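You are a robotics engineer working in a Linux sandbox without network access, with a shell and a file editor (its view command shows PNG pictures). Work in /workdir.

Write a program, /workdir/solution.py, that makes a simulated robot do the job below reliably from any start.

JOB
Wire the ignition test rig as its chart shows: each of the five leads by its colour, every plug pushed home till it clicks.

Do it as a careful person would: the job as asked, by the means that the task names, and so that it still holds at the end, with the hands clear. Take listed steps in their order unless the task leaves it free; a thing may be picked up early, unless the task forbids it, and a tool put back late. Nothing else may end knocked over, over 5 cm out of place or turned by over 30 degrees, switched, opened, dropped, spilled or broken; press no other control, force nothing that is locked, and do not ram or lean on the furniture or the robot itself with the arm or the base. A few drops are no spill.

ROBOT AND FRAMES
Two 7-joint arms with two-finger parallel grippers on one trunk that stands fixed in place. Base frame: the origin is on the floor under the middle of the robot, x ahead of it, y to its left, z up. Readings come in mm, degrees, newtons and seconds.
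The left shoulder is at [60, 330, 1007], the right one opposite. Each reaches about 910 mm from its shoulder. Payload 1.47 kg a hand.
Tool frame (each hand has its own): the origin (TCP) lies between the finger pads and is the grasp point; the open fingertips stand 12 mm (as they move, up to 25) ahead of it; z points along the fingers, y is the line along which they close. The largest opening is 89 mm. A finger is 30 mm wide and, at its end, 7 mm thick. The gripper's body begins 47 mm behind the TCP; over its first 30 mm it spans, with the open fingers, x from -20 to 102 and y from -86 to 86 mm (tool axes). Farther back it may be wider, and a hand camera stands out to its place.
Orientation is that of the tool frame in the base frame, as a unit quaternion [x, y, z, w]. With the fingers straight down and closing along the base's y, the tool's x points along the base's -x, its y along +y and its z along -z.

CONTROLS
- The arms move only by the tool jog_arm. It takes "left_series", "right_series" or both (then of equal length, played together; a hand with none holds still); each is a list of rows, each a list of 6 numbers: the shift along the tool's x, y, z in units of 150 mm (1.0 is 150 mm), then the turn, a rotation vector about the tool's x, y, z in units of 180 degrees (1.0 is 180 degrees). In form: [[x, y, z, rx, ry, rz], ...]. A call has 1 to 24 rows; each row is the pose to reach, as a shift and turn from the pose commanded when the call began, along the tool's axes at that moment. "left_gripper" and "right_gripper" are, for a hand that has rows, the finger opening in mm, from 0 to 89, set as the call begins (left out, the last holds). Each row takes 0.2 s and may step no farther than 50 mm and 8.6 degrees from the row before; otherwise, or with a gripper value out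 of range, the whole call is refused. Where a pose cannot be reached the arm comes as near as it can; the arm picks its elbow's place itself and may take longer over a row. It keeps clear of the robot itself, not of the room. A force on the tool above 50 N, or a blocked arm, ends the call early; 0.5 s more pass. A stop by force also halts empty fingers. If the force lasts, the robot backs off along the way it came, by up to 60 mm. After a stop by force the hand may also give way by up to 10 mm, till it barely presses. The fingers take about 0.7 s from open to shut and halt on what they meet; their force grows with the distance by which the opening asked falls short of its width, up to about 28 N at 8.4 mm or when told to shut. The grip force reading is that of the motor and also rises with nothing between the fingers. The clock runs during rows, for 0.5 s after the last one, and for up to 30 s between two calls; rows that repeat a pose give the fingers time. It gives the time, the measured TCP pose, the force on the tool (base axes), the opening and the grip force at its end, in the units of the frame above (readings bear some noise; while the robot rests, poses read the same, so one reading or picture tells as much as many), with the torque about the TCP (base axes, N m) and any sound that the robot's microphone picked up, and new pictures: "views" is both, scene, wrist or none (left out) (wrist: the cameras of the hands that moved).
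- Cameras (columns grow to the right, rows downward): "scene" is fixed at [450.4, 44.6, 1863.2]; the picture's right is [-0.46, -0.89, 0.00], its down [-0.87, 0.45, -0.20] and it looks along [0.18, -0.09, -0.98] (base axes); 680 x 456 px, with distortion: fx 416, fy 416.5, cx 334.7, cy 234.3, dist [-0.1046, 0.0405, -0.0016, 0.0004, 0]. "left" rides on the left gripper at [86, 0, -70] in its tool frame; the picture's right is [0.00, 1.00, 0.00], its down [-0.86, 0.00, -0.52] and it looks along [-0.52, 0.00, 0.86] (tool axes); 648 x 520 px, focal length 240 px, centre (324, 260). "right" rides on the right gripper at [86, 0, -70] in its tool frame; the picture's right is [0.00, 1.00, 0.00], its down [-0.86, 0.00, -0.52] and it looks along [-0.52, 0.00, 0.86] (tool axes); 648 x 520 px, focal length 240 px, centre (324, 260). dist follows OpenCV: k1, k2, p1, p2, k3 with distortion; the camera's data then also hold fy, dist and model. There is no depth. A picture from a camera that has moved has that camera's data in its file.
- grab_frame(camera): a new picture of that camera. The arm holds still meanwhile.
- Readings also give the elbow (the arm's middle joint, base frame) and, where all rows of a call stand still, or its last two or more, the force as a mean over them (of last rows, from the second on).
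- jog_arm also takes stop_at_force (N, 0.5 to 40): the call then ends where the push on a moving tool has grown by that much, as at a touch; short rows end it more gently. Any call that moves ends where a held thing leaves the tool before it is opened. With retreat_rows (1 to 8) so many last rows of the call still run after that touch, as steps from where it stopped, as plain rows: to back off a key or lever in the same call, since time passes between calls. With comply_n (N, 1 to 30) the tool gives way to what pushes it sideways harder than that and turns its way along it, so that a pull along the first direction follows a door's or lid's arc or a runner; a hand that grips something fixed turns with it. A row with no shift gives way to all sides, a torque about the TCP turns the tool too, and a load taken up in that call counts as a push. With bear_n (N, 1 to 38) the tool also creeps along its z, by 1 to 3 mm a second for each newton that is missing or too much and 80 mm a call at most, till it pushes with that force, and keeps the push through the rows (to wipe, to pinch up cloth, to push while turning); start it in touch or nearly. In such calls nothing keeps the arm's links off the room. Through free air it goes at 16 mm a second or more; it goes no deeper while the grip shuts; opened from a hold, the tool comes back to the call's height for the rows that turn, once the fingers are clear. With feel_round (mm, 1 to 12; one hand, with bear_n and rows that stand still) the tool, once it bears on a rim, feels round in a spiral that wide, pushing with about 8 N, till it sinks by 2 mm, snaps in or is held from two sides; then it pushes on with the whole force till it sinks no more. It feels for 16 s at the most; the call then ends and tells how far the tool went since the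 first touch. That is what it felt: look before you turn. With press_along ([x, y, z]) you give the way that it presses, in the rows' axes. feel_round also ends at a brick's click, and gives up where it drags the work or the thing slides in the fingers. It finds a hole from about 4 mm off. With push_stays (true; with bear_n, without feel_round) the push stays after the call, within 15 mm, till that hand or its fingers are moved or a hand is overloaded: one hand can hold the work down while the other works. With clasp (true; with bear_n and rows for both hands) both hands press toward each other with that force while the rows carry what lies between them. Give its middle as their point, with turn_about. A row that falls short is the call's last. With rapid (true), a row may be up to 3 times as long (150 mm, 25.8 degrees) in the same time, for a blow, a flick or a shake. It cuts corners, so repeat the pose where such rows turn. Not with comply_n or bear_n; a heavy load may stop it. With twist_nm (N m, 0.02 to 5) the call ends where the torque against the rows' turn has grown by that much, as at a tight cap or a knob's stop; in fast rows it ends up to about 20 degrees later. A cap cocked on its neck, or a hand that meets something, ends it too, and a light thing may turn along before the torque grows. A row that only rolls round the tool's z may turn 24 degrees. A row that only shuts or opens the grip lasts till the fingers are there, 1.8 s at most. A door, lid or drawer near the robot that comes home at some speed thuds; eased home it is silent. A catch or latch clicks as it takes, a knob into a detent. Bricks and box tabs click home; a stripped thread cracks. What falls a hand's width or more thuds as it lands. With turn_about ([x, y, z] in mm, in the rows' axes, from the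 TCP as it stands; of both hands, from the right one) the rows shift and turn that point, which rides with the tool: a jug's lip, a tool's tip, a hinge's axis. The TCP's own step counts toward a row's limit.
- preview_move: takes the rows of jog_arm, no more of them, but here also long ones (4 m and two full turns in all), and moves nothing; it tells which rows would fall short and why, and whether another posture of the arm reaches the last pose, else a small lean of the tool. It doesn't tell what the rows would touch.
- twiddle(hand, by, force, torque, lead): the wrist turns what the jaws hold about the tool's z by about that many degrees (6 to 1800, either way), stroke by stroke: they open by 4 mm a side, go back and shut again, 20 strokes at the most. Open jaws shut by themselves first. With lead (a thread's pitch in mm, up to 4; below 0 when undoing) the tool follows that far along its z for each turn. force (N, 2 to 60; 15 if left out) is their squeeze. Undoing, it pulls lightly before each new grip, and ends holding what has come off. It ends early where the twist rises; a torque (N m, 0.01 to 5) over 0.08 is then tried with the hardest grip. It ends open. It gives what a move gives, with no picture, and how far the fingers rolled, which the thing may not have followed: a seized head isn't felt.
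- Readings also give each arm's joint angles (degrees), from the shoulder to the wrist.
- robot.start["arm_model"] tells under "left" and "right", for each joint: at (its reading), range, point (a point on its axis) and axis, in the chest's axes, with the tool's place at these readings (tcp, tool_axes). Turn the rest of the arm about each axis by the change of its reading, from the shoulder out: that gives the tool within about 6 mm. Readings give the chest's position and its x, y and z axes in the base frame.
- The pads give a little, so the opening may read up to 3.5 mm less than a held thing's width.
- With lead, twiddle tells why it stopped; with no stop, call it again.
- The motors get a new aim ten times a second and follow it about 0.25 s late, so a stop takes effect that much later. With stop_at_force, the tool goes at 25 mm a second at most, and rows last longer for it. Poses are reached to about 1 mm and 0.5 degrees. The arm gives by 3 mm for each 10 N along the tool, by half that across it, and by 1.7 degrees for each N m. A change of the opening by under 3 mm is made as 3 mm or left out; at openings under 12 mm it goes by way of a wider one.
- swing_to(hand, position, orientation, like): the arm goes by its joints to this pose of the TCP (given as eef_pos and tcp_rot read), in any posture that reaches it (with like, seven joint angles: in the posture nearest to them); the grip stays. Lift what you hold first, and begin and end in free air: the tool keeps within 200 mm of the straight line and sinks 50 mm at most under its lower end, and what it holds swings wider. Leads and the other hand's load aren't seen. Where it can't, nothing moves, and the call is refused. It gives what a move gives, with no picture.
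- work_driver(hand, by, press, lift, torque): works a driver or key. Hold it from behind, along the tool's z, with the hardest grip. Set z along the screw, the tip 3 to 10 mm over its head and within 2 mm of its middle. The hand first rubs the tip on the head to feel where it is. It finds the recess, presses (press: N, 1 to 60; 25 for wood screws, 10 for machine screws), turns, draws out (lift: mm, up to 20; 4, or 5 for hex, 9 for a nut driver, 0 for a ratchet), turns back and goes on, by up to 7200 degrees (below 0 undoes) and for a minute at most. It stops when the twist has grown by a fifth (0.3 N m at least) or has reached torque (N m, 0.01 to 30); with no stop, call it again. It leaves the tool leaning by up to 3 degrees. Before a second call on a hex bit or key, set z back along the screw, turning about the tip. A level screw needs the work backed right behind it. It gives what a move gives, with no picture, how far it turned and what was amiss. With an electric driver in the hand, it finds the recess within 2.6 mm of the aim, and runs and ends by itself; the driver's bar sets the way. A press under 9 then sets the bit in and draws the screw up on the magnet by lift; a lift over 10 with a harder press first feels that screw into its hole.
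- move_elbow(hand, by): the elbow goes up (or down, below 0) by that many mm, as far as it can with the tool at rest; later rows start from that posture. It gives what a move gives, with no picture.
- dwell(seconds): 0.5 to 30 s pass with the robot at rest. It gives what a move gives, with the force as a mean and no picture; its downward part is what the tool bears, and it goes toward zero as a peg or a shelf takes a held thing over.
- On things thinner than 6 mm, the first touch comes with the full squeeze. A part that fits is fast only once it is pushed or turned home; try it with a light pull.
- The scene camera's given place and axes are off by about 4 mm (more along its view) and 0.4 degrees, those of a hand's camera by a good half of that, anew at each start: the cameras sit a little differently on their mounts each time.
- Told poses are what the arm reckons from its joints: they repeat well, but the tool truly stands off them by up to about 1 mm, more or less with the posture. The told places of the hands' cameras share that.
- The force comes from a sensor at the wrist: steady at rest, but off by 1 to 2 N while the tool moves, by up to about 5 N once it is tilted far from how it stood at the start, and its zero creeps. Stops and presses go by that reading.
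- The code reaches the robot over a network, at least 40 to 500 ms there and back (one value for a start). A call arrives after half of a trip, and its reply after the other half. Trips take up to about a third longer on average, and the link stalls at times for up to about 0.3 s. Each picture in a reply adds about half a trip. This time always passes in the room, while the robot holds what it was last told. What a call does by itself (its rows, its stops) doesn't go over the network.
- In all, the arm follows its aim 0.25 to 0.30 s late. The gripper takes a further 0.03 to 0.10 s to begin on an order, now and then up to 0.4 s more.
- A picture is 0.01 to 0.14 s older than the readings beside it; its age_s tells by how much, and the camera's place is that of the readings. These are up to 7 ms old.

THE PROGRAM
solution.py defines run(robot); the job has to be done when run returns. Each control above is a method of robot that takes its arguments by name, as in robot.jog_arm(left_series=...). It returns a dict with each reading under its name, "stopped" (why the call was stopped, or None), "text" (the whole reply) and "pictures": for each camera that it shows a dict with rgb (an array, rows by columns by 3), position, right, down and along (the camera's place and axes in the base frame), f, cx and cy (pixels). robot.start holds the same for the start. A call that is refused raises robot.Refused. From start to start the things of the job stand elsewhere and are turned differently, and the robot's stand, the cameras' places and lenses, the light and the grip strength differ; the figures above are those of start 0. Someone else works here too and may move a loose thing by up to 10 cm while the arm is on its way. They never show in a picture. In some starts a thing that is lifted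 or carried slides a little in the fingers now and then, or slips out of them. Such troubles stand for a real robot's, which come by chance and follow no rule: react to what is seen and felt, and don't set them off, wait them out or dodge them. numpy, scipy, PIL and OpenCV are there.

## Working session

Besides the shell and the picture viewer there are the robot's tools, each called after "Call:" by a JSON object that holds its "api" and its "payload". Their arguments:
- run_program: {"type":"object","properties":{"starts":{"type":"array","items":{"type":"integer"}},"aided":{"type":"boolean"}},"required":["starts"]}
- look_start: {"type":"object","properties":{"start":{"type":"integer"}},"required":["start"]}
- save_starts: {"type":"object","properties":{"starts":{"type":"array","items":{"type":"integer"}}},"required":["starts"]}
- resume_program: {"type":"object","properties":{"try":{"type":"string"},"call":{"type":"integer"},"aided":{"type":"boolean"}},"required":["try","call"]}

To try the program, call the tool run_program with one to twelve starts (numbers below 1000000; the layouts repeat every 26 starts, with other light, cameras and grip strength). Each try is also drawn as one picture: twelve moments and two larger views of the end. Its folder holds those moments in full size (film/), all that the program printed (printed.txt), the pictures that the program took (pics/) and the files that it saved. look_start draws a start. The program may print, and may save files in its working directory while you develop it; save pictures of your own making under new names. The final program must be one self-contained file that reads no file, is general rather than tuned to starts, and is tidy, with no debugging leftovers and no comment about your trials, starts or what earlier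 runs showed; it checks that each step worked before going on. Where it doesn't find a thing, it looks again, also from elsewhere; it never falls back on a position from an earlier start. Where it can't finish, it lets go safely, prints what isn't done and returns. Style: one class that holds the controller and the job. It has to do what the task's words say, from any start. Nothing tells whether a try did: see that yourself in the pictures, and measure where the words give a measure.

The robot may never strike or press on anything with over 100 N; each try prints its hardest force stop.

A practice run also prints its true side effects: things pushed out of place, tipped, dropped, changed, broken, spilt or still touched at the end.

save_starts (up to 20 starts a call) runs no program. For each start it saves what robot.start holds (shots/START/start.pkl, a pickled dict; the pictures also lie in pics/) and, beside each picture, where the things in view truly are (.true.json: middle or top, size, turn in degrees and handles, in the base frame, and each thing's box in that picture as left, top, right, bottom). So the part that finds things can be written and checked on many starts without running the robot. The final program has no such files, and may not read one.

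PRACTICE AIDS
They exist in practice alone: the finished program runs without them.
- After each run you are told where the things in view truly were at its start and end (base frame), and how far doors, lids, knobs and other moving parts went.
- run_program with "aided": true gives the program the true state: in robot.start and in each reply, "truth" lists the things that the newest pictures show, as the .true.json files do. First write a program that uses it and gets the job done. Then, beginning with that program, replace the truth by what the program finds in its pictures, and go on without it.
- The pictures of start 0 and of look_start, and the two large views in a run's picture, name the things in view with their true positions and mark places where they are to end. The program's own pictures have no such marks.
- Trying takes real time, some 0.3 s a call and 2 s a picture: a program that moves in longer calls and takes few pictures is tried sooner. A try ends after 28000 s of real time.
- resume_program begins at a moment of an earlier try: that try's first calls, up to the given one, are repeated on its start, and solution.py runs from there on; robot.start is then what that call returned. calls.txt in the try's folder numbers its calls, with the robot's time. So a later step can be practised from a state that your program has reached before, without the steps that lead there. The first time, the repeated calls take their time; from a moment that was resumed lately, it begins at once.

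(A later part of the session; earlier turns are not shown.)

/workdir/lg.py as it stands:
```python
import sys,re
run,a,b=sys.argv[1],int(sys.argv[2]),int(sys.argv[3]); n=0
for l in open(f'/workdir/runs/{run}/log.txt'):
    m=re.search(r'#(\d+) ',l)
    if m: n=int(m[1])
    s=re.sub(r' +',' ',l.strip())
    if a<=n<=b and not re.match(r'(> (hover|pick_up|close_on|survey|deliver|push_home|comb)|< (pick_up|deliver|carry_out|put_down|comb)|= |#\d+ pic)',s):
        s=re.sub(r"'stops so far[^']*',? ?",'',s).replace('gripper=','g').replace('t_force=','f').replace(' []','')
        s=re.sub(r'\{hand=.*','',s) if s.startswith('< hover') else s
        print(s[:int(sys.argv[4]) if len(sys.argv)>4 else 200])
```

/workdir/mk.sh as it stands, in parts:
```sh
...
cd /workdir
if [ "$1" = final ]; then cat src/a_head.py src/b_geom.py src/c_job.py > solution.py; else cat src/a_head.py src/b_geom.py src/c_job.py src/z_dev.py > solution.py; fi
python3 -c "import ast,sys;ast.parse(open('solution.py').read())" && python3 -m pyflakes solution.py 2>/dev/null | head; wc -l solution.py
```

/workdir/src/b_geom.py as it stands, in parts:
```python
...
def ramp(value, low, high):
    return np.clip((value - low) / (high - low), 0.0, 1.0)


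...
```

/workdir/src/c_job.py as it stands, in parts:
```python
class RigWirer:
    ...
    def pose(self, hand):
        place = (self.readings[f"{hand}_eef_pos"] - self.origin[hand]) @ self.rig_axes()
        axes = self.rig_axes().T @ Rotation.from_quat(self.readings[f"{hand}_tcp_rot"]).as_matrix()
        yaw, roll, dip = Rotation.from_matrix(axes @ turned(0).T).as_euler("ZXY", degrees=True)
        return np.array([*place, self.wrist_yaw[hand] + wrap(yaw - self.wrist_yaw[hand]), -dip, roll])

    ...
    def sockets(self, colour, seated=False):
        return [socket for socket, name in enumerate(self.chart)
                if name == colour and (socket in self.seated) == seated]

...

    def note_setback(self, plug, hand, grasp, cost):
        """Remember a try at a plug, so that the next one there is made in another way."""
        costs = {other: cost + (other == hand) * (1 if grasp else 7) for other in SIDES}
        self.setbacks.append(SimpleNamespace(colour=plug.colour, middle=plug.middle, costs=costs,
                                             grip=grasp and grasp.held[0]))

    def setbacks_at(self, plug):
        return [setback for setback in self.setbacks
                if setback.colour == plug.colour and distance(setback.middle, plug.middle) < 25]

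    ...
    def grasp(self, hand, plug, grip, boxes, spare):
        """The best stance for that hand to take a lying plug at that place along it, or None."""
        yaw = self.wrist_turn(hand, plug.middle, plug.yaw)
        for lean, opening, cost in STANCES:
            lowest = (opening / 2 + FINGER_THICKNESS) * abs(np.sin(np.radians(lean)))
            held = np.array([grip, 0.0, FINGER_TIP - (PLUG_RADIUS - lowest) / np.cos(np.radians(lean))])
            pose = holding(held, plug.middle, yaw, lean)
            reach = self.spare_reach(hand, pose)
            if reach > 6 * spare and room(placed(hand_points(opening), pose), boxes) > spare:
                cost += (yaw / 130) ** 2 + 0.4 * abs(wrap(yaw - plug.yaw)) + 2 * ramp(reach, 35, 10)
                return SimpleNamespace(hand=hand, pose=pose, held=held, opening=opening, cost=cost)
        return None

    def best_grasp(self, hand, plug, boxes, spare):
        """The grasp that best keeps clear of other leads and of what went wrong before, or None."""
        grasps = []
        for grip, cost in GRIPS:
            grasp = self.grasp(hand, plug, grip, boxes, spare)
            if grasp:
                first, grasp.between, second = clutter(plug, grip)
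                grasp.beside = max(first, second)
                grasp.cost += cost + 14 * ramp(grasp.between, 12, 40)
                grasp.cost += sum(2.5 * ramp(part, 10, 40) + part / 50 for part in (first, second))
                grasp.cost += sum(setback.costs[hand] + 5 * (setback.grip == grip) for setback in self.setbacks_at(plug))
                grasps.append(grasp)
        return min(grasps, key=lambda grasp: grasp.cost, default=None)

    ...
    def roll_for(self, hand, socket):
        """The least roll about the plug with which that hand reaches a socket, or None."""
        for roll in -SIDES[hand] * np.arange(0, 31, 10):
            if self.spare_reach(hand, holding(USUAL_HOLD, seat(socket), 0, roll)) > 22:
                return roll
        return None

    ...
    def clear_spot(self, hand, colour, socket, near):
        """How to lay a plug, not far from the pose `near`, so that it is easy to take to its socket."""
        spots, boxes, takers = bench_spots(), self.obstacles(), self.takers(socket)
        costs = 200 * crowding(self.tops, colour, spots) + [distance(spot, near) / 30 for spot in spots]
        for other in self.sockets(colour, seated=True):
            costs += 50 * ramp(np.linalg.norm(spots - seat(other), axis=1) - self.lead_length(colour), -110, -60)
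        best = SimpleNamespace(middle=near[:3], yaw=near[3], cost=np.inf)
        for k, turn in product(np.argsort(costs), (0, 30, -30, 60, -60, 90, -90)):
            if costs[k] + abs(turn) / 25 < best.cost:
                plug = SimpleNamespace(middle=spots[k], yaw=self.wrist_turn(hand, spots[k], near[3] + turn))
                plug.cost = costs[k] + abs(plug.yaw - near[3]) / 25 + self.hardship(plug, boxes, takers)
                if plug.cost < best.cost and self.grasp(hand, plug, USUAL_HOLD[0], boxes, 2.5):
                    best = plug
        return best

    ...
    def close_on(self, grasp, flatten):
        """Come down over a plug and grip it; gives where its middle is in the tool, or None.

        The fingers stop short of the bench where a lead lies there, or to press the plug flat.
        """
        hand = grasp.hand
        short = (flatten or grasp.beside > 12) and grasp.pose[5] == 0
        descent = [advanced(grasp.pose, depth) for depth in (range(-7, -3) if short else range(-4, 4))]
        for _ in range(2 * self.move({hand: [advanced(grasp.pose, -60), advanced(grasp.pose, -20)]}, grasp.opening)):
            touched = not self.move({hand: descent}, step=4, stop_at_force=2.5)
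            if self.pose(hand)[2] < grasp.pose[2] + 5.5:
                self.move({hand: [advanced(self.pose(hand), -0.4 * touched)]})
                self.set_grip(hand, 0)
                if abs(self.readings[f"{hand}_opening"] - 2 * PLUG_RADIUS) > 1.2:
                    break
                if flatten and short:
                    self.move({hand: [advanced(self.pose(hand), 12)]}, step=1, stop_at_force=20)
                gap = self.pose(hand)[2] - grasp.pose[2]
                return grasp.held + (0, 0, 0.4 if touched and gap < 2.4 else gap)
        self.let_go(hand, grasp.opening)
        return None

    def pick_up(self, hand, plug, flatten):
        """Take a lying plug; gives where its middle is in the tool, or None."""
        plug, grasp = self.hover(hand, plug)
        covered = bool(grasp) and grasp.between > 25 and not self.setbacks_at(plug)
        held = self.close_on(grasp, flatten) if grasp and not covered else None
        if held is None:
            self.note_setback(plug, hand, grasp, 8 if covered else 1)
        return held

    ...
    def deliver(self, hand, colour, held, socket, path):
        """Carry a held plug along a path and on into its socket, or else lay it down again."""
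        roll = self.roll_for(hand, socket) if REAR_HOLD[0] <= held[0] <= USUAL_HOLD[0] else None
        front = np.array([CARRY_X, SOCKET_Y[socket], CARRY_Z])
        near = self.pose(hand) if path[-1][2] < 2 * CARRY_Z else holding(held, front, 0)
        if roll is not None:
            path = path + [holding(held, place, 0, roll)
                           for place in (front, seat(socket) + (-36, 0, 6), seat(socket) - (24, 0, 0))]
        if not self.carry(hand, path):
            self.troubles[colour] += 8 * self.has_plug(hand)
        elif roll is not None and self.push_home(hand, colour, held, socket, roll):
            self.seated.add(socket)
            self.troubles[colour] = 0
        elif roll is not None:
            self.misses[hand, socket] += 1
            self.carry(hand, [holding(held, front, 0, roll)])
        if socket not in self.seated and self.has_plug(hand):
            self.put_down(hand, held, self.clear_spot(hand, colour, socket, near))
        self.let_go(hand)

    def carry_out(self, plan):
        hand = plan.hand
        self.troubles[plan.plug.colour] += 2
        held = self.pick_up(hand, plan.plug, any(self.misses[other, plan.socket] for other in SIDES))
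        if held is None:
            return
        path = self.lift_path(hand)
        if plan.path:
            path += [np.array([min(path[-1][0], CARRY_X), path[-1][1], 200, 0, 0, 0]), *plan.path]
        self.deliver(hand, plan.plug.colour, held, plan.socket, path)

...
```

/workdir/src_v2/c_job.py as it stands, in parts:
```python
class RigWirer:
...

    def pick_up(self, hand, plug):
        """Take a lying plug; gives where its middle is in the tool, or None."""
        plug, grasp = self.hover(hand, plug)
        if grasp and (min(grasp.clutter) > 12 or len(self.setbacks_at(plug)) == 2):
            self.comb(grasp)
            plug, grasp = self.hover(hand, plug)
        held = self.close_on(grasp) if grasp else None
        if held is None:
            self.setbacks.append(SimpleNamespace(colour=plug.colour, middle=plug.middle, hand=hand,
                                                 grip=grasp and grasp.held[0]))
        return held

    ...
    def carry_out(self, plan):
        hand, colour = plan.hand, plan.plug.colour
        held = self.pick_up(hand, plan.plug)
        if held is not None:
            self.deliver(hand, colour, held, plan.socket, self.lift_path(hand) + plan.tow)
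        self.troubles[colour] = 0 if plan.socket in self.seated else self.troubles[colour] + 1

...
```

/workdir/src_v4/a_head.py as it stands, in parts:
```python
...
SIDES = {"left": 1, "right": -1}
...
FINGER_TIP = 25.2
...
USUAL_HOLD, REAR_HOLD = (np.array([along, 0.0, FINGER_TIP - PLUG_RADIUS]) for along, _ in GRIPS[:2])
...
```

```bash
cd /workdir && cat src/b_geom.py
```

```text
def turned(yaw, pitch=0.0, roll=0.0):
    """Tool axes: fingers down and camera toward the robot at zero; roll is about the yaw line."""
    turn = Rotation.from_euler("ZXY", [yaw, roll, -pitch], degrees=True)
    return turn.as_matrix() @ np.diag([-1.0, 1.0, -1.0])


def heading(yaw, pitch=0.0):
    yaw, pitch = np.radians(yaw), np.radians(pitch)
    return np.array([np.cos(yaw) * np.cos(pitch), np.sin(yaw) * np.cos(pitch), np.sin(pitch)])


def corners(box):
    return np.array(list(product(*np.transpose(box))), float)


def wrap(angle):
    return (angle + 180.0) % 360.0 - 180.0


def distance(first, second):
    """How far two places lie apart, seen from above."""
    return float(np.hypot(first[0] - second[0], first[1] - second[1]))


def mirrored(pose):
    """That pose for the left hand and its mirror image for the right one."""
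    return {hand: [np.multiply(pose, (1, side, 1, side, 1, side))] for hand, side in SIDES.items()}


def holding(held, middle, yaw, roll=0.0, pitch=0.0):
    """The pose that puts a plug's middle, which lies at `held` in the tool, at that place."""
    return np.array([*(middle - turned(yaw, pitch, roll) @ held), yaw, pitch, roll])


def advanced(pose, by):
    """The pose moved along its fingers."""
    return pose + np.pad(turned(*pose[3:])[:, 2] * by, (0, 3))


def placed(points, pose):
    """Where points of the tool are at that pose."""
    return pose[:3] + points @ turned(*pose[3:]).T


def in_steps(pose, path, step):
    """The poses along a path, no farther apart than the robot takes them."""
    poses = []
    for goal in map(np.array, path):
        change = goal - pose
        turn = np.abs(change[3:]) @ (1.0, 1.5, 1.5)
        count = max(int(np.ceil(max(np.linalg.norm(change[:3]) / step, turn / 8.3) - 1e-6)), 1)
        poses += [pose + change * k / count for k in range(1, count + 1)]
        pose = goal
    return poses


def as_row(start, pose):
    back = turned(*start[3:]).T
    turn = Rotation.from_matrix(back @ turned(*pose[3:])).as_rotvec() / np.pi
    return [*(back @ (pose[:3] - start[:3]) / 150.0).tolist(), *turn.tolist()]


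def finger_points(opening, side):
    """Points on one finger's outer edges, in the tool's frame."""
    out, z = np.vstack([np.linspace(a, b, 4) for a, b in zip(FINGER_OUTLINE, FINGER_OUTLINE[1:])]).T
    out, z = np.append(0.0, out), np.append(FINGER_TIP, z)
    return np.vstack([np.column_stack([np.full_like(z, x), side * (opening / 2 + out), z])
                      for x in (-FINGER_HALF_WIDTH, 0.0, FINGER_HALF_WIDTH)])


def hand_points(opening):
    return np.vstack([finger_points(opening, 1), finger_points(opening, -1), corners(HAND_BODY)])


def seat(socket):
    """The middle of a plug that is home in that socket."""
    return np.array([-BARREL_END, SOCKET_Y[socket], SOCKET_Z])


def seated_box(socket):
    """The box round a plug that sits in that socket."""
    y, reach = SOCKET_Y[socket], PLUG_RADIUS + 0.5
    return np.array([[SLEEVE_END - BARREL_END - 5, y - reach, SOCKET_Z - reach],
                     [0, y + reach, SOCKET_Z + reach]])


def bench_spots():
    """Places at which a plug may be laid down."""
    return np.array([[x, y, PLUG_RADIUS] for x in np.arange(BENCH[0, 0] + 45, -85, 15.0)
                     for y in np.arange(BENCH[0, 1] + 60, BENCH[1, 1] - 60, 15.0)])


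def room(points, boxes):
    """The least distance from any of the points to any of the boxes."""
    outside = np.maximum(boxes[:, None, 0] - points, points - boxes[:, None, 1])
    return float(np.linalg.norm(np.maximum(outside, 0), axis=-1).min())


def dragged(plug, anchor, length):
    """How a plug comes to lie when its lead, so long, is drawn to that place; None if it stays."""
    away = (plug.middle - anchor) * (1, 1, 0)
    pull = np.linalg.norm(away) - length
    if pull < 20:
        return None
    return SimpleNamespace(middle=plug.middle - away * pull / (pull + length),
                           yaw=np.degrees(np.arctan2(away[1], away[0])))


def ramp(value, low, high):
    return np.clip((value - low) / (high - low), 0.0, 1.0)


def project(view, points):
    local = (points - view.position) @ view.axes.T
    return local[..., :2] / np.maximum(local[..., 2:], 1e-3) * view.f + view.centre


def rays(view, pixels):
    flat = (pixels - view.centre) / view.f
    return np.concatenate([flat, np.ones_like(flat[..., :1])], axis=-1) @ view.axes


def on_level(view, pixels, height):
    """The points at that height which these pixels show."""
    ray = rays(view, np.asarray(pixels, float))
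    return view.position + ray * (height - view.position[2]) / ray[..., 2:]


def sample(view, image, points):
    """The image's values at a grid of points."""
    pixels = project(view, points).astype(np.float32)
    return cv2.remap(image, pixels[..., 0], pixels[..., 1], cv2.INTER_LINEAR)


def grid(first, second):
    return np.meshgrid(first, second, indexing="ij")


def find_dots(rgb):
    """Pixel places of the small dark spots that stand alone on a lighter ground."""
    grey = rgb.astype(np.float32).mean(axis=2)
    strength = np.zeros_like(grey)
    for sigma in (1.0, 1.5, 2.2, 3.2):
        smooth = cv2.GaussianBlur(np.log(grey + 8), (0, 0), sigma)
        xx, yy = cv2.Sobel(smooth, -1, 2, 0, ksize=1), cv2.Sobel(smooth, -1, 0, 2, ksize=1)
        xy = cv2.Sobel(smooth, -1, 1, 1, ksize=3) / 4
        strength = np.maximum(strength, ((xx + yy) / 2 - np.hypot((xx - yy) / 2, xy)) * sigma ** 2)
    peaks = (strength == ndimage.maximum_filter(strength, 7)) & (strength > 0.03)
    dots = []
    for row, column in np.argwhere(peaks[7:-7, 7:-7]):
        patch = grey[row:row + 15, column:column + 15]
        ground = np.median(patch)
        depth = np.maximum(0.7 * ground + 0.3 * patch[6:9, 6:9].min() - patch, 0)
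        labels = ndimage.label(depth > 0)[0]
        spot = labels == labels[7, 7]
        if labels[7, 7] and ground > 45 and spot.sum() == spot[1:-1, 1:-1].sum():
            down, across = ndimage.center_of_mass(depth * spot)
            dots.append((column + across, row + down))
    return np.array(dots).reshape(-1, 2)


def match_socket_row(view, dots):
    """The level row of sockets that explains most dots: (count, x, y, z, yaw)."""
    if len(dots) < 2:
        return (0,)
    empty = np.ones(view.rgb.shape[:2], np.uint8)
    empty[dots[:, 1].round().astype(int), dots[:, 0].round().astype(int)] = 0
    near = ramp(cv2.distanceTransform(empty, cv2.DIST_L2, 5), 3.5, 1.0).astype(np.float32)
    ray = rays(view, dots)
    ray = ray[ray[:, 2] < -0.1]
    ray = ray[np.argsort(ray[:, 1] / ray[:, 2])] if len(ray) else ray
    ray = ray / -ray[:, 2:]
    first, second = np.triu_indices(len(ray), 1)
    span = ray[first] - ray[second]
    keep = np.abs(span[:, 0]) < span[:, 1]
    first, span = first[keep], span[keep]
    length = np.linalg.norm(span, axis=1, keepdims=True)
    best = (0,)
    for left, right in combinations(SOCKET_Y, 2):
        drop = (left - right) / length
        keep = (drop[:, 0] > 40) & (np.linalg.norm(ray[first] * drop, axis=1) < 1000)
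        if left - right < 150 or not keep.any():
            continue
        along = (span / length)[keep]
        middle = view.position + (ray[first] * drop)[keep] - left * along
        counts = sample(view, near, middle[:, None] + SOCKET_Y[:, None] * along[:, None]).sum(axis=1)
        k = counts.argmax()
        best = max(best, (counts[k], *middle[k], np.degrees(np.arctan2(-along[k, 0], along[k, 1]))))
    return best


def remounted(view, mount):
    """The view with its camera shifted and turned a little, in its own axes."""
    axes = Rotation.from_rotvec(np.radians(mount[3:])).as_matrix() @ view.axes
    return SimpleNamespace(**{**vars(view), "position": view.position + mount[:3] @ view.axes, "axes": axes})


def read_terminals(rgb):
    """The colours of the chart's ten terminals, which it draws spaced like the sockets."""
    picture = cv2.blur(rgb, (1, 3)).astype(np.float32) + 6
    ink = 1 - picture / cv2.morphologyEx(picture, cv2.MORPH_CLOSE, np.ones((1, 11)))
    stroke = cv2.dilate(ink.max(axis=2), np.ones((1, 3)))
    rows = []
    for scale in np.arange(0.2, 0.7, 0.004):
        offsets = np.round((SOCKET_Y - SOCKET_Y[-1]) * scale).astype(int)
        room = stroke.shape[1] - offsets[0]
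        weakest = np.min([stroke[:, offset:offset + room] for offset in offsets], axis=0)
        rows += [(weakest[row, column], row, column + offsets)
                 for row, column in enumerate(weakest.argmax(axis=1)) if weakest[row, column] > 0.2]
    inks = np.array([INKS[colour] for colour in COLOURS])
    inks /= np.linalg.norm(inks, axis=1, keepdims=True)
    readings = Counter()
    for _, row, columns in rows:
        tones = [ink[row, max(column - 2, 0):column + 3].sum(axis=0) for column in columns]
        colours = tuple(COLOURS[k] for k in np.argmax(tones @ inks.T, axis=1))
        if all(colours.count(colour) == 2 for colour in COLOURS):
            readings[colours] += 1
    return readings


def top_view(view, area, cell, height=3.0):
    """The picture as seen straight down from the same place, to scale at that height."""
    x, y = grid(np.arange(*area[:, 0], cell), np.arange(*area[:, 1], cell))
    points = np.dstack([x, y, np.full_like(x, height)])
    return SimpleNamespace(
        position=view.position, axes=np.array([[0.0, 1, 0], [1, 0, 0], [0, 0, -1]]),
        f=(view.position[2] - height) / cell, cell=cell, points=points,
        centre=(view.position[:2] - points[0, 0, :2])[::-1] / cell,
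        rgb=sample(view, view.rgb, points),
        seen=sample(view, np.ones(view.rgb.shape[:2], np.float32), points) > 0.999)


def hide(top, points):
    """Mark what lies behind the convex body with these corners as not seen."""
    outline = cv2.convexHull(np.clip(project(top, points), -2e4, 2e4).round().astype(np.int32))
    top.seen &= cv2.fillConvexPoly(np.zeros(top.seen.shape, np.uint8), outline, 1) == 0


def separate_colours(top):
    """Add to a top view how much each pixel shows of each lead's colour, from 0 to 1."""
    red, green, blue = np.log(top.rgb.astype(np.float32) + 6).transpose(2, 0, 1)
    redness, yellowness = red - green, (red + green) / 2 - blue
    if top.seen.any():
        redness -= np.median(redness[top.seen])
        yellowness -= np.median(yellowness[top.seen])
    nearest = ndimage.distance_transform_edt(~top.seen, return_distances=False, return_indices=True)
    ground = cv2.medianBlur(top.rgb[..., 0][tuple(nearest)], int(22 / top.cell) * 2 + 1)
    dark = np.log(ground.astype(np.float32) + 6) - red
    strength = np.hypot(redness, yellowness)
    maps = {"black": ramp(dark - 2 * yellowness, 0.65, 1.15) * ramp(strength, 0.65, 0.5)}
    for colour, (a, b) in HUES.items():
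        share = (redness * a + yellowness * b - 1.2 * np.abs(redness * b - yellowness * a)) / (a * a + b * b)
        maps[colour] = ramp(share - 0.6 * dark * (colour == "yellow"), 0.22, 0.62)
    # A blue lead's edges look black, and a black barrel has a bright streak along it.
    maps["black"] *= ramp(cv2.dilate(maps["blue"], np.ones((5, 5))), 0.8, 0.4)
    streak = cv2.getStructuringElement(cv2.MORPH_ELLIPSE, (int(4 / top.cell) * 2 + 1,) * 2)
    maps["black"] = cv2.morphologyEx(maps["black"], cv2.MORPH_CLOSE, streak)
    top.maps = {colour: (part * top.seen).astype(np.float32) for colour, part in maps.items()}


def plug_plane(view, middle, axis, along, across):
    """Points in the plane through a plug's axis that faces the camera, and how far a disc of
    unit radius on that axis reaches along it in that plane."""
    sight = (middle - view.position) / np.linalg.norm(middle - view.position)
    sideways = np.cross(axis, sight)
    sine = max(np.linalg.norm(sideways), 0.3)
    points = middle + along[..., None] * axis + across[..., None] * sideways / sine
    return points, abs(axis @ sight) / sine


def plug_match(top, colour, middle, axis):
    """How well the colour fills a plug's outline and leaves its surround bare (1 at best)."""
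    along, across = grid(np.arange(-27, 26.5, 1.0), np.arange(-10.5, 11, 1.0))
    points, slant = plug_plane(top, middle, axis, along, across)
    end = BARREL_END + slant * np.sqrt(np.maximum(PLUG_RADIUS ** 2 - across ** 2, 0))
    barrel = ramp(np.abs(across), PLUG_RADIUS + 0.5, PLUG_RADIUS - 0.5) * ramp(end - np.abs(along), -0.5, 0.5)
    sleeve = ramp(np.abs(across), 3.7, 2.7) * (along < 0)
    inside = np.maximum(barrel, sleeve)
    return float((sample(top, top.maps[colour], points) * (2 * inside - 1)).sum() / inside.sum())


def climb(score, start, steps, rounds):
    """Raise a score by trying each value up and down, with ever shorter steps."""
    best, steps = np.array(start, float), np.diag(np.array(steps, float))
    top = score(best)
    for _ in range(rounds):
        for _ in range(6):
            before = top
            for step in (*steps, *-steps):
                value = score(best + step)
                if value > top:
                    best, top = best + step, value
            if top == before:
                break
        steps = steps / 2
    return best, top


def fit_lying_plug(top, colour, x, y):
    """The plug of that colour which lies on the bench about there."""
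    def score(place):
        return plug_match(top, colour, np.array([*place[:2], PLUG_RADIUS]), heading(place[2]))

    yaw = max(range(0, 180, 20), key=lambda angle: score((x, y, angle)))
    fits = [climb(score, (x, y, angle), (2.4, 2.4, 8), 2) for angle in (yaw, yaw - 180)]
    place, quality = climb(score, max(fits, key=lambda fit: fit[1])[0], (0.6, 0.6, 2), 2)
    return SimpleNamespace(colour=colour, middle=np.array([*place[:2], PLUG_RADIUS]), yaw=place[2],
                           quality=quality, top=top)


def find_lying_plugs(top, colour):
    """All likely plugs of one colour in a top view."""
    bulk = cv2.GaussianBlur(top.maps[colour], (0, 0), 5 / top.cell)
    peaks = np.argwhere((bulk == ndimage.maximum_filter(bulk, int(20 / top.cell))) & (bulk > 0.45))
    peaks = sorted(map(tuple, peaks), key=lambda peak: -bulk[peak])[:4]
    plugs = [fit_lying_plug(top, colour, *on_level(top, peak[::-1], PLUG_RADIUS)[:2]) for peak in peaks]
    return [plug for plug in plugs if plug.quality > 0.4]


def find_stretches(top, colour):
    """Places where a lead runs straight for a finger's width, each given as a plug lying either way."""
    yaws = range(0, 180, 15)
    lines = np.linspace(-FINGER_HALF_WIDTH, FINGER_HALF_WIDTH, 11)[:, None, None] * [heading(yaw) for yaw in yaws]
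    for point in top.points[::3, ::3][top.maps[colour][::3, ::3] > 0.7]:
        fits = sample(top, top.maps[colour], point + lines).mean(axis=0)
        for turn in (0, 180) if fits.max() > 0.7 else ():
            yield SimpleNamespace(colour=colour, middle=np.array([*point[:2], PLUG_RADIUS]),
                                  yaw=yaws[fits.argmax()] - turn, top=top)


def clutter(plug, grip):
    """How much lead lies under one finger, between the fingers and under the other one, in
    square mm, when a plug is gripped so far along it."""
    along, across = grid(grip + np.arange(-FINGER_HALF_WIDTH - 1, FINGER_HALF_WIDTH + 3), np.arange(-19.5, 20))
    points = plug.middle + along[..., None] * heading(plug.yaw) + across[..., None] * heading(plug.yaw + 90)
    leads = [sample(plug.top, part, points) * ((name != plug.colour) | (np.abs(across) > 9))
             for name, part in plug.top.maps.items()]
    return [float(part.sum()) for part in np.split(ramp(np.max(leads, axis=0), 0.2, 0.7), (11, 29), axis=1)]


def crowding(tops, colour, spots):
    """How thickly leads of other colours lie round each of those spots."""
    crowds = []
    for top in tops:
        others = ramp(np.max([part for name, part in top.maps.items() if name != colour], axis=0), 0.2, 0.7)
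        crowds.append(sample(top, cv2.GaussianBlur(others, (0, 0), 22 / top.cell), spots[None])[0])
    return np.max(crowds, axis=0)


def gap_at(top, colour, socket):
    """How far short of home a top view shows a plug of that colour in the socket; endless for none."""
    gaps = np.arange(-4.0, 15.0, 0.5)
    fits = [plug_match(top, colour, seat(socket) - (gap, 0, 0), heading(0)) for gap in gaps]
    return gaps[np.argmax(fits)] if max(fits) > 0.43 else np.inf


def plug_axes(tilt):
    """A held plug's axis and the direction above it, in the tool, when its pin is tilted up so far."""
    return np.array([heading(180, -tilt), heading(180, -tilt - 90)])


def sight_held_plug(view, colour, held):
    """The pixels of a held plug's marks. The view is in the tool's frame, the plug about at `held`."""
    step, middle = 0.2, 30
    along, across = grid(np.arange(-48, 44, step), np.arange(-middle, middle + 1) * step)
    points = np.dstack([held[0] - along, across, np.full_like(along, held[2])])
    patch, along = sample(view, view.rgb.astype(np.float32), points), along[:, 0]
    ground = np.median(patch[along < -30], axis=(0, 1)) + 1
    body = np.median(patch[np.abs(along) < 14, middle - 10:middle + 11], axis=(0, 1)) + 1
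    weights = (colour != "black") * body / np.linalg.norm(body) - ground / np.linalg.norm(ground)
    weights /= np.linalg.norm(weights) + 1e-6

    # The front edge is an arc on either side of the pin.
    columns = np.r_[middle - 20:middle - 9, middle + 10:middle + 21]
    rows = np.flatnonzero((along > 8) & (along < 36))
    arc = rows[:, None] - np.round(0.019 * (columns - middle) ** 2).astype(int)
    edges = sum(patch[arc - k, columns] - patch[arc + k, columns] for k in (2, 4, 6)).mean(axis=1)
    near = np.abs(rows - rows[(edges @ weights).argmax()]) * step < 2.5
    front = rows[(np.linalg.norm(edges, axis=1) * near).argmax()]

    # The sleeve ends where the outline narrows to the lead's width.
    rises = np.pad(np.gradient(patch @ weights, axis=1), ((0, 0), (20, 20)))
    centres = np.arange(-12, 13) + middle + 20
    widths = np.array([(rises[:, centres - half] - rises[:, centres + half]).max(axis=1) for half in range(20)])
    widths /= np.linalg.norm(np.maximum(widths[6:], 0), axis=0) + 1e-3
    ahead = np.arange(-22, 31)
    halves = np.round(np.interp(ahead * step, (-1.2, 0.6, 6.0), (1.7, 2.45, 3.2)) / step).astype(int)
    rows = np.flatnonzero((along > max(along[front] - 56, -43)) & (along < along[front] - 36))
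    rear = rows[widths[halves, rows[:, None] + ahead].mean(axis=1).argmax()]
    return project(view, points[[front, rear], middle])


def held_tilt(view, marks, held):
    """How far a held plug's pin is tilted up, going by how far apart its marks are seen, and
    whether the place of its front edge bears that out."""
    def places(pixels):
        return on_level(view, pixels, held[2])[:, 0]

    tilts = np.arange(-25.0, 21.0)
    expected = [places(project(view, held + PLUG_MARKS @ plug_axes(tilt))) for tilt in tilts]
    tilt = float(np.interp(np.ptp(places(marks)), np.ptp(expected, axis=1), tilts))
    ahead = expected[tilts.searchsorted(0)][0] - places(marks)[0]
    return tilt, abs(3 * ahead - 1.4 - tilt) < 6 + abs(tilt) / 5


def held_middle(view, marks, held, tilt, touch):
    """Where a held plug's middle is in the tool.

    Its front edge lies on a line of sight. How far along that line follows from the pose `touch`,
    at which the pin met the rig's face, or else from the bench on which the barrel lay.
    """
    axes = plug_axes(tilt)
    edge = PLUG_MARKS[0] @ axes

    def middle(depth):
        return (on_level(view, marks[0], depth + edge[2]) - edge) * (1, 0, 1)

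    if touch is None:
        return middle(held[2] - BARREL_END * abs(axes[0, 2]))
    depths = held[2] + np.array([-8.0, 6.0])
    return middle(np.interp(0, [placed(middle(depth) + PIN_TIP * axes[0], touch)[0] for depth in depths], depths))
```

```bash
cd /workdir && python3 lg.py 022_start127 350 404 190 | grep -v "^< survey" | cut -c1-190 | head -80
```

```text
#350 t862 l [-150.1 190.6 240.1 4.9 -0.1 -0.3] F[0.1, 0.1, 0.2] o24.0 | r [-150.1 -189.9 240.1 -4.9 0.1 0. ] F[0.5, -0.2, 0.3] o23.6 g24.0 g24.0
> carry_out [{plug=red(-242,-78,14 q0.84 c[0, 0, 0]) hand=right socket=6 path=[] cost=7.3 chore=0.0}]
#353 t866 l [-275.4 406.5 260.7 10. 0. 0.2] F[0.3, 0.0, 0.5] o24.0 | r [-247.3 -78.9 103.2 14. 0. 0.1] F[0.4, -0.4, 0.2] o23.6 g24.0 g24.0
< hover [red(-239,-78,23 q0.77 c[0, 0, 0]) 
#355 t867 r [-244.6 -80.6 45.2 23. 0. 0.1] F[0.6, -0.4, 0.3] o23.6 g24.0
#356 t870 r [-243.9 -80.8 24.8 23. 0. 0.1] F[0.2, -0.5, 0.5] o23.6 f2.5
#357 t872 r [-243.7 -80.9 24.8 23. 0. 0.1] F[0.3, -0.4, 0.5] o23.6
#358 t873 r [-243.8 -80.9 24.7 23. 0. 0.1] F[0.5, -0.5, 0.2] o12.8 g0.0
< close_on [-6. 0. 19.1]
#359 t887 r [-45.1 -79.7 56.7 -0.1 -0.2 -0.3] F[0.5, -0.5, 0.0] o12.8 f6
~ held_tilt [-13.2 True]
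~ held_middle [-13.2 None] [-1.7 -0. 15.7]
~ held_tilt [-13.4 True]
~ held_middle [-13.4 None] [-1.7 -0. 15.6]
~ held_tilt [-13.2 True]
~ held_middle [-0.0 None] [-2.6 -0. 19.1]
#363 t889 r [-39.6 -79.8 56.1 -0.1 0.2 0. ] F[0.4, -0.4, 0.0] o12.8 f6
#364 t890 r [-37.3 -79.9 56.1 0.3 0.2 0.1] F[0.4, -0.3, 0.1] o12.8 f6
#365 t893 r [-28.5 -79.2 54.9 -0.2 -0.2 -0.1] F[-0.3, -0.5, -0.2] o12.8 f6
#366 t904 r [-26. -80.1 60.8 0.2 -0.5 0.5] F[-1.8, -1.3, 0.9] o12.8 bear_n=10 l_round=5 s_along=[-1.0, 1.2246467991473532e-16, -0.0] ['the right tool went since the first touch: [2.1, -0.4, 
#367 t906 r [-25.6 -80. 61.1 0.2 -1.3 0.3] F[-3.0, -1.4, 0.8] o12.8 f20.604170289857812
#368 t909 r [-26. -80.1 60.3 0.5 0.3 0.5] F[-4.8, -2.2, 2.6] o12.8 f19.59412272681472
#369 t911 r [-39.2 -79.7 60. 0.3 0.2 0.3] F[0.6, -0.3, 0.2] o12.8
< push_home False
#370 t916 r [-121.1 -80.8 94.1 0.3 -0.1 0. ] F[0.5, -0.5, 0.0] o12.8 f6
> put_down [right [-6. 0. 19.1] {middle=[-223. -155. 6.5] yaw=23.0 cost=3.3}]
#371 t924 r [-229.2 -156.2 33.5 22.7 0.3 -0.2] F[0.5, -0.4, 0.4] o12.8 f6
#372 t927 r [-228.1 -157.7 25.2 22.7 -0.3 0.1] F[0.5, -0.6, 0.8] o12.8 f3
#373 t929 r [-228.1 -157.7 25.3 22.7 -0.3 0.1] F[0.6, -0.4, 0.6] o22.4 g22.0
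#374 t934 r [-228.6 -157.3 114.4 22.7 -0.3 0.1] F[0.6, -0.8, 0.2] o22.4 f4
#375 t935 r [-228.6 -157.3 114.4 22.7 -0.3 0.1] F[0.5, -0.8, 0.2] o88.8 g89.0
#376 t938 l [-150.1 189.5 240. 5.2 0.1 -0. ] F[0.2, -0.1, 0.8] o24.0 | r [-150.6 -189.4 240.6 -4.8 -0. 0.1] F[0.3, -0.5, 0.3] o23.6 g24.0 g24.0
> carry_out [{plug=red(-229,-158,93 q0.84 c[0, 0, 0]) hand=left socket=6 path=[] cost=9.9 chore=0.0}]
#379 t942 l [-230.9 -163.3 103.6 92.9 -0.1 0.2] F[0.5, 0.3, 0.7] o24.0 | r [-274.4 -433.5 259.4 -10.2 0.2 -0.2] F[0.5, -0.5, 0.4] o23.6 g24.0 g24.0
< hover [red(-229,-158,92 q0.83 c[0, 0, 0]) 
#381 t944 l [-228.4 -164.8 45. 91.9 0.2 -0.2] F[0.3, 0.3, 0.6] o24.0 g24.0
#382 t946 l [-229.1 -164.5 29.3 91.8 -0.2 0.3] F[0.4, 0.0, 0.3] o24.0 f2.5
#383 t948 l [-229.2 -164.5 29.4 91.8 -0.2 0.3] F[0.5, -0.2, 0.4] o24.0
#384 t949 l [-229.2 -164.5 29.4 91.8 -0.2 0.3] F[0.2, 0.2, 0.5] o12.8 g0.0
#385 t952 l [-228.4 -165.5 29.1 91.9 0.2 0.1] F[-0.2, 0.5, 1.7] o12.8 f20
< close_on [-6. 0. 22.6]
#386 t966 l [-57.4 -76.3 65.3 0.1 -0.1 -9.9] F[0.5, -0.1, 0.3] o12.8 f6
#387 t968 l [-44.7 -75.3 58.2 -0. 0.1 -10.3] F[0.4, 0.0, 0.7] o12.8 f6
~ held_tilt [-13.8 True]
~ held_middle [-13.8 None] [-3.4 -0. 19. ]
#389 t970 l [-45.3 -77.5 54.4 -0.4 13.8 -9.7] F[0.4, 0.3, 0.4] o12.8 f6
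#390 t971 l [-42.2 -77.1 54.8 0.4 14. -10.2] F[0.4, 0.2, 0.6] o12.8 f6
#391 t973 l [-37.5 -76.8 55.6 0. 14.1 -10.1] F[0.4, 0.4, 0.8] o12.8 f6
#392 t974 l [-45.6 -76.5 54.9 0.2 13.9 -10.1] F[0.6, 0.4, 0.4] o12.8
~ held_tilt [-15.1 True]
~ held_middle [-15.1 [-37.5 -76.8 55.6 0. 14.1 -10.1]] [-3.9 -0. 19.3]
#394 t976 l [-46.4 -77.1 53.6 -0. 14.7 -10.2] F[0.5, 0.6, 0.6] o12.8 f6
#395 t977 l [-43.5 -77.2 54.6 -0. 15.2 -9.6] F[0.4, 0.1, 0.6] o12.8 f6
#396 t980 l [-37.6 -77.2 54.8 -0. 15.2 -9.6] F[0.3, 0.5, 0.6] o12.8 f6
#397 t983 l [-31. -76.5 56.6 -0.4 14.1 -9.1] F[-0.4, 0.1, 0.0] o12.8 bear_n=10 l_round=5 s_along=[-0.9656611725733906, 1.1825938640528826e-16, 0.25980473395260584] ['the left tool went since
#398 t985 l [-30.8 -76.7 56.6 -0.4 13.7 -9. ] F[-1.5, 1.5, 2.2] o12.8 f22.587689437438232
#399 t990 l [-22.8 -77. 55.8 -0.3 10.5 -8.6] F[-16.9, 6.3, 3.2] o12.8 f19.943858642012774 ['heard: snap']
< push_home True
#400 t992 l [-22.9 -76.9 55.8 -0.2 10.6 -8.6] F[0.4, 0.3, 0.3] o21.6 g22.0
#401 t994 l [-19.6 -75.4 61.4 -0.3 11.5 -9.1] F[-1.3, 0.9, 0.2] o22.0 f4
> slacken [left]
#402 t998 l [-78.4 -55.5 61.5 -0.3 11.7 -9.1] F[0.4, 0.3, 0.6] o21.6 f6.58113883008419
< slacken None
#403 t999 l [-78.4 -55.5 61.4 -0.3 11.7 -9.1] F[0.4, 0.3, 0.7] o21.6 g22.0
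#404 t1002 l [-89.5 -46.6 114.2 -0.3 11.7 -9.1] F[0.6, 0.3, 0.7] o21.6 f4
```

```bash
cd /workdir && cp -r src src_v5 && python3 - <<'E'
p='src/c_job.py'; s=open(p).read()
def rep(a,b):
    global s
    assert s.count(a)==1,(s.count(a),a)
    s=s.replace(a,b)
rep('''                if plug.cost < best.cost and self.grasp(hand, plug, USUAL_HOLD[0], boxes, 2.5):
                    best = plug
''','''                grasp = plug.cost < best.cost and self.grasp(hand, plug, USUAL_HOLD[0], boxes, 2.5)
                if grasp and grasp.upright:
                    best = plug
''')
rep('''                return SimpleNamespace(hand=hand, pose=pose, held=held, opening=opening, cost=cost)
''','''                return SimpleNamespace(hand=hand, pose=pose, held=held, opening=opening, upright=lean == 0, cost=cost)
''')
rep('''                grasp.cost += cost + 14 * ramp(grasp.between, 12, 40)
                grasp.cost += sum(2.5 * ramp(part, 10, 40) + part / 50 for part in (first, second))
                grasp.cost += sum(setback.costs[hand] + 5 * (setback.grip == grip) for setback in self.setbacks_at(plug))
''','''                grasp.cost += cost + 14 * ramp(grasp.between, 12, 40)
                grasp.cost += sum(2.5 * ramp(part, 10, 40) + part / 50 for part in (first, second))
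                grasp.cost += sum(past.costs[hand] + 5 * (past.grip == grip) for past in self.setbacks_at(plug))
                grasp.cost += 2.5 * (self.missed(plug.colour) and grip == USUAL_HOLD[0])
''')
rep('''    def note_setback(self''','''    def missed(self, colour):
        """Whether that lead's next plug has failed to go into its socket before."""
        return any(self.misses[hand, socket] for hand in SIDES for socket in self.sockets(colour))

    def note_setback(self''')
rep('''grasp.beside > 12) and grasp.pose[5] == 0''','''grasp.beside > 12) and grasp.upright''')
rep('''    def pick_up(self, hand, plug, flatten):''','''    def pick_up(self, hand, plug):''')
rep('''self.close_on(grasp, flatten) if grasp''','''self.close_on(grasp, self.missed(plug.colour)) if grasp''')
rep('''self.pick_up(hand, plan.plug, any(self.misses[other, plan.socket] for other in SIDES))''','''self.pick_up(hand, plan.plug)''')
rep('''        roll = self.roll_for(hand, socket) if REAR_HOLD[0] <= held[0] <= USUAL_HOLD[0] else None
''','''        firm = REAR_HOLD[0] <= held[0] <= USUAL_HOLD[0] and held[2] < FINGER_TIP - 1.4
        roll = self.roll_for(hand, socket) if firm else None
''')
open(p,'w').write(s)
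E
./mk.sh; awk 'length>120{print FILENAME": "FNR": "length}' src/a_head.py src/b_geom.py src/c_job.py; grep -E "z2[34]" /tmp/all.txt | grep -E "OK|MISS" | grep -oE " z2[0-9.]*" | sort | uniq -c
```

```text
1303 solution.py
      1  z23.
      2  z23.2
      1  z23.3
      3  z23.4
      2  z23.5
      1  z24.2
```

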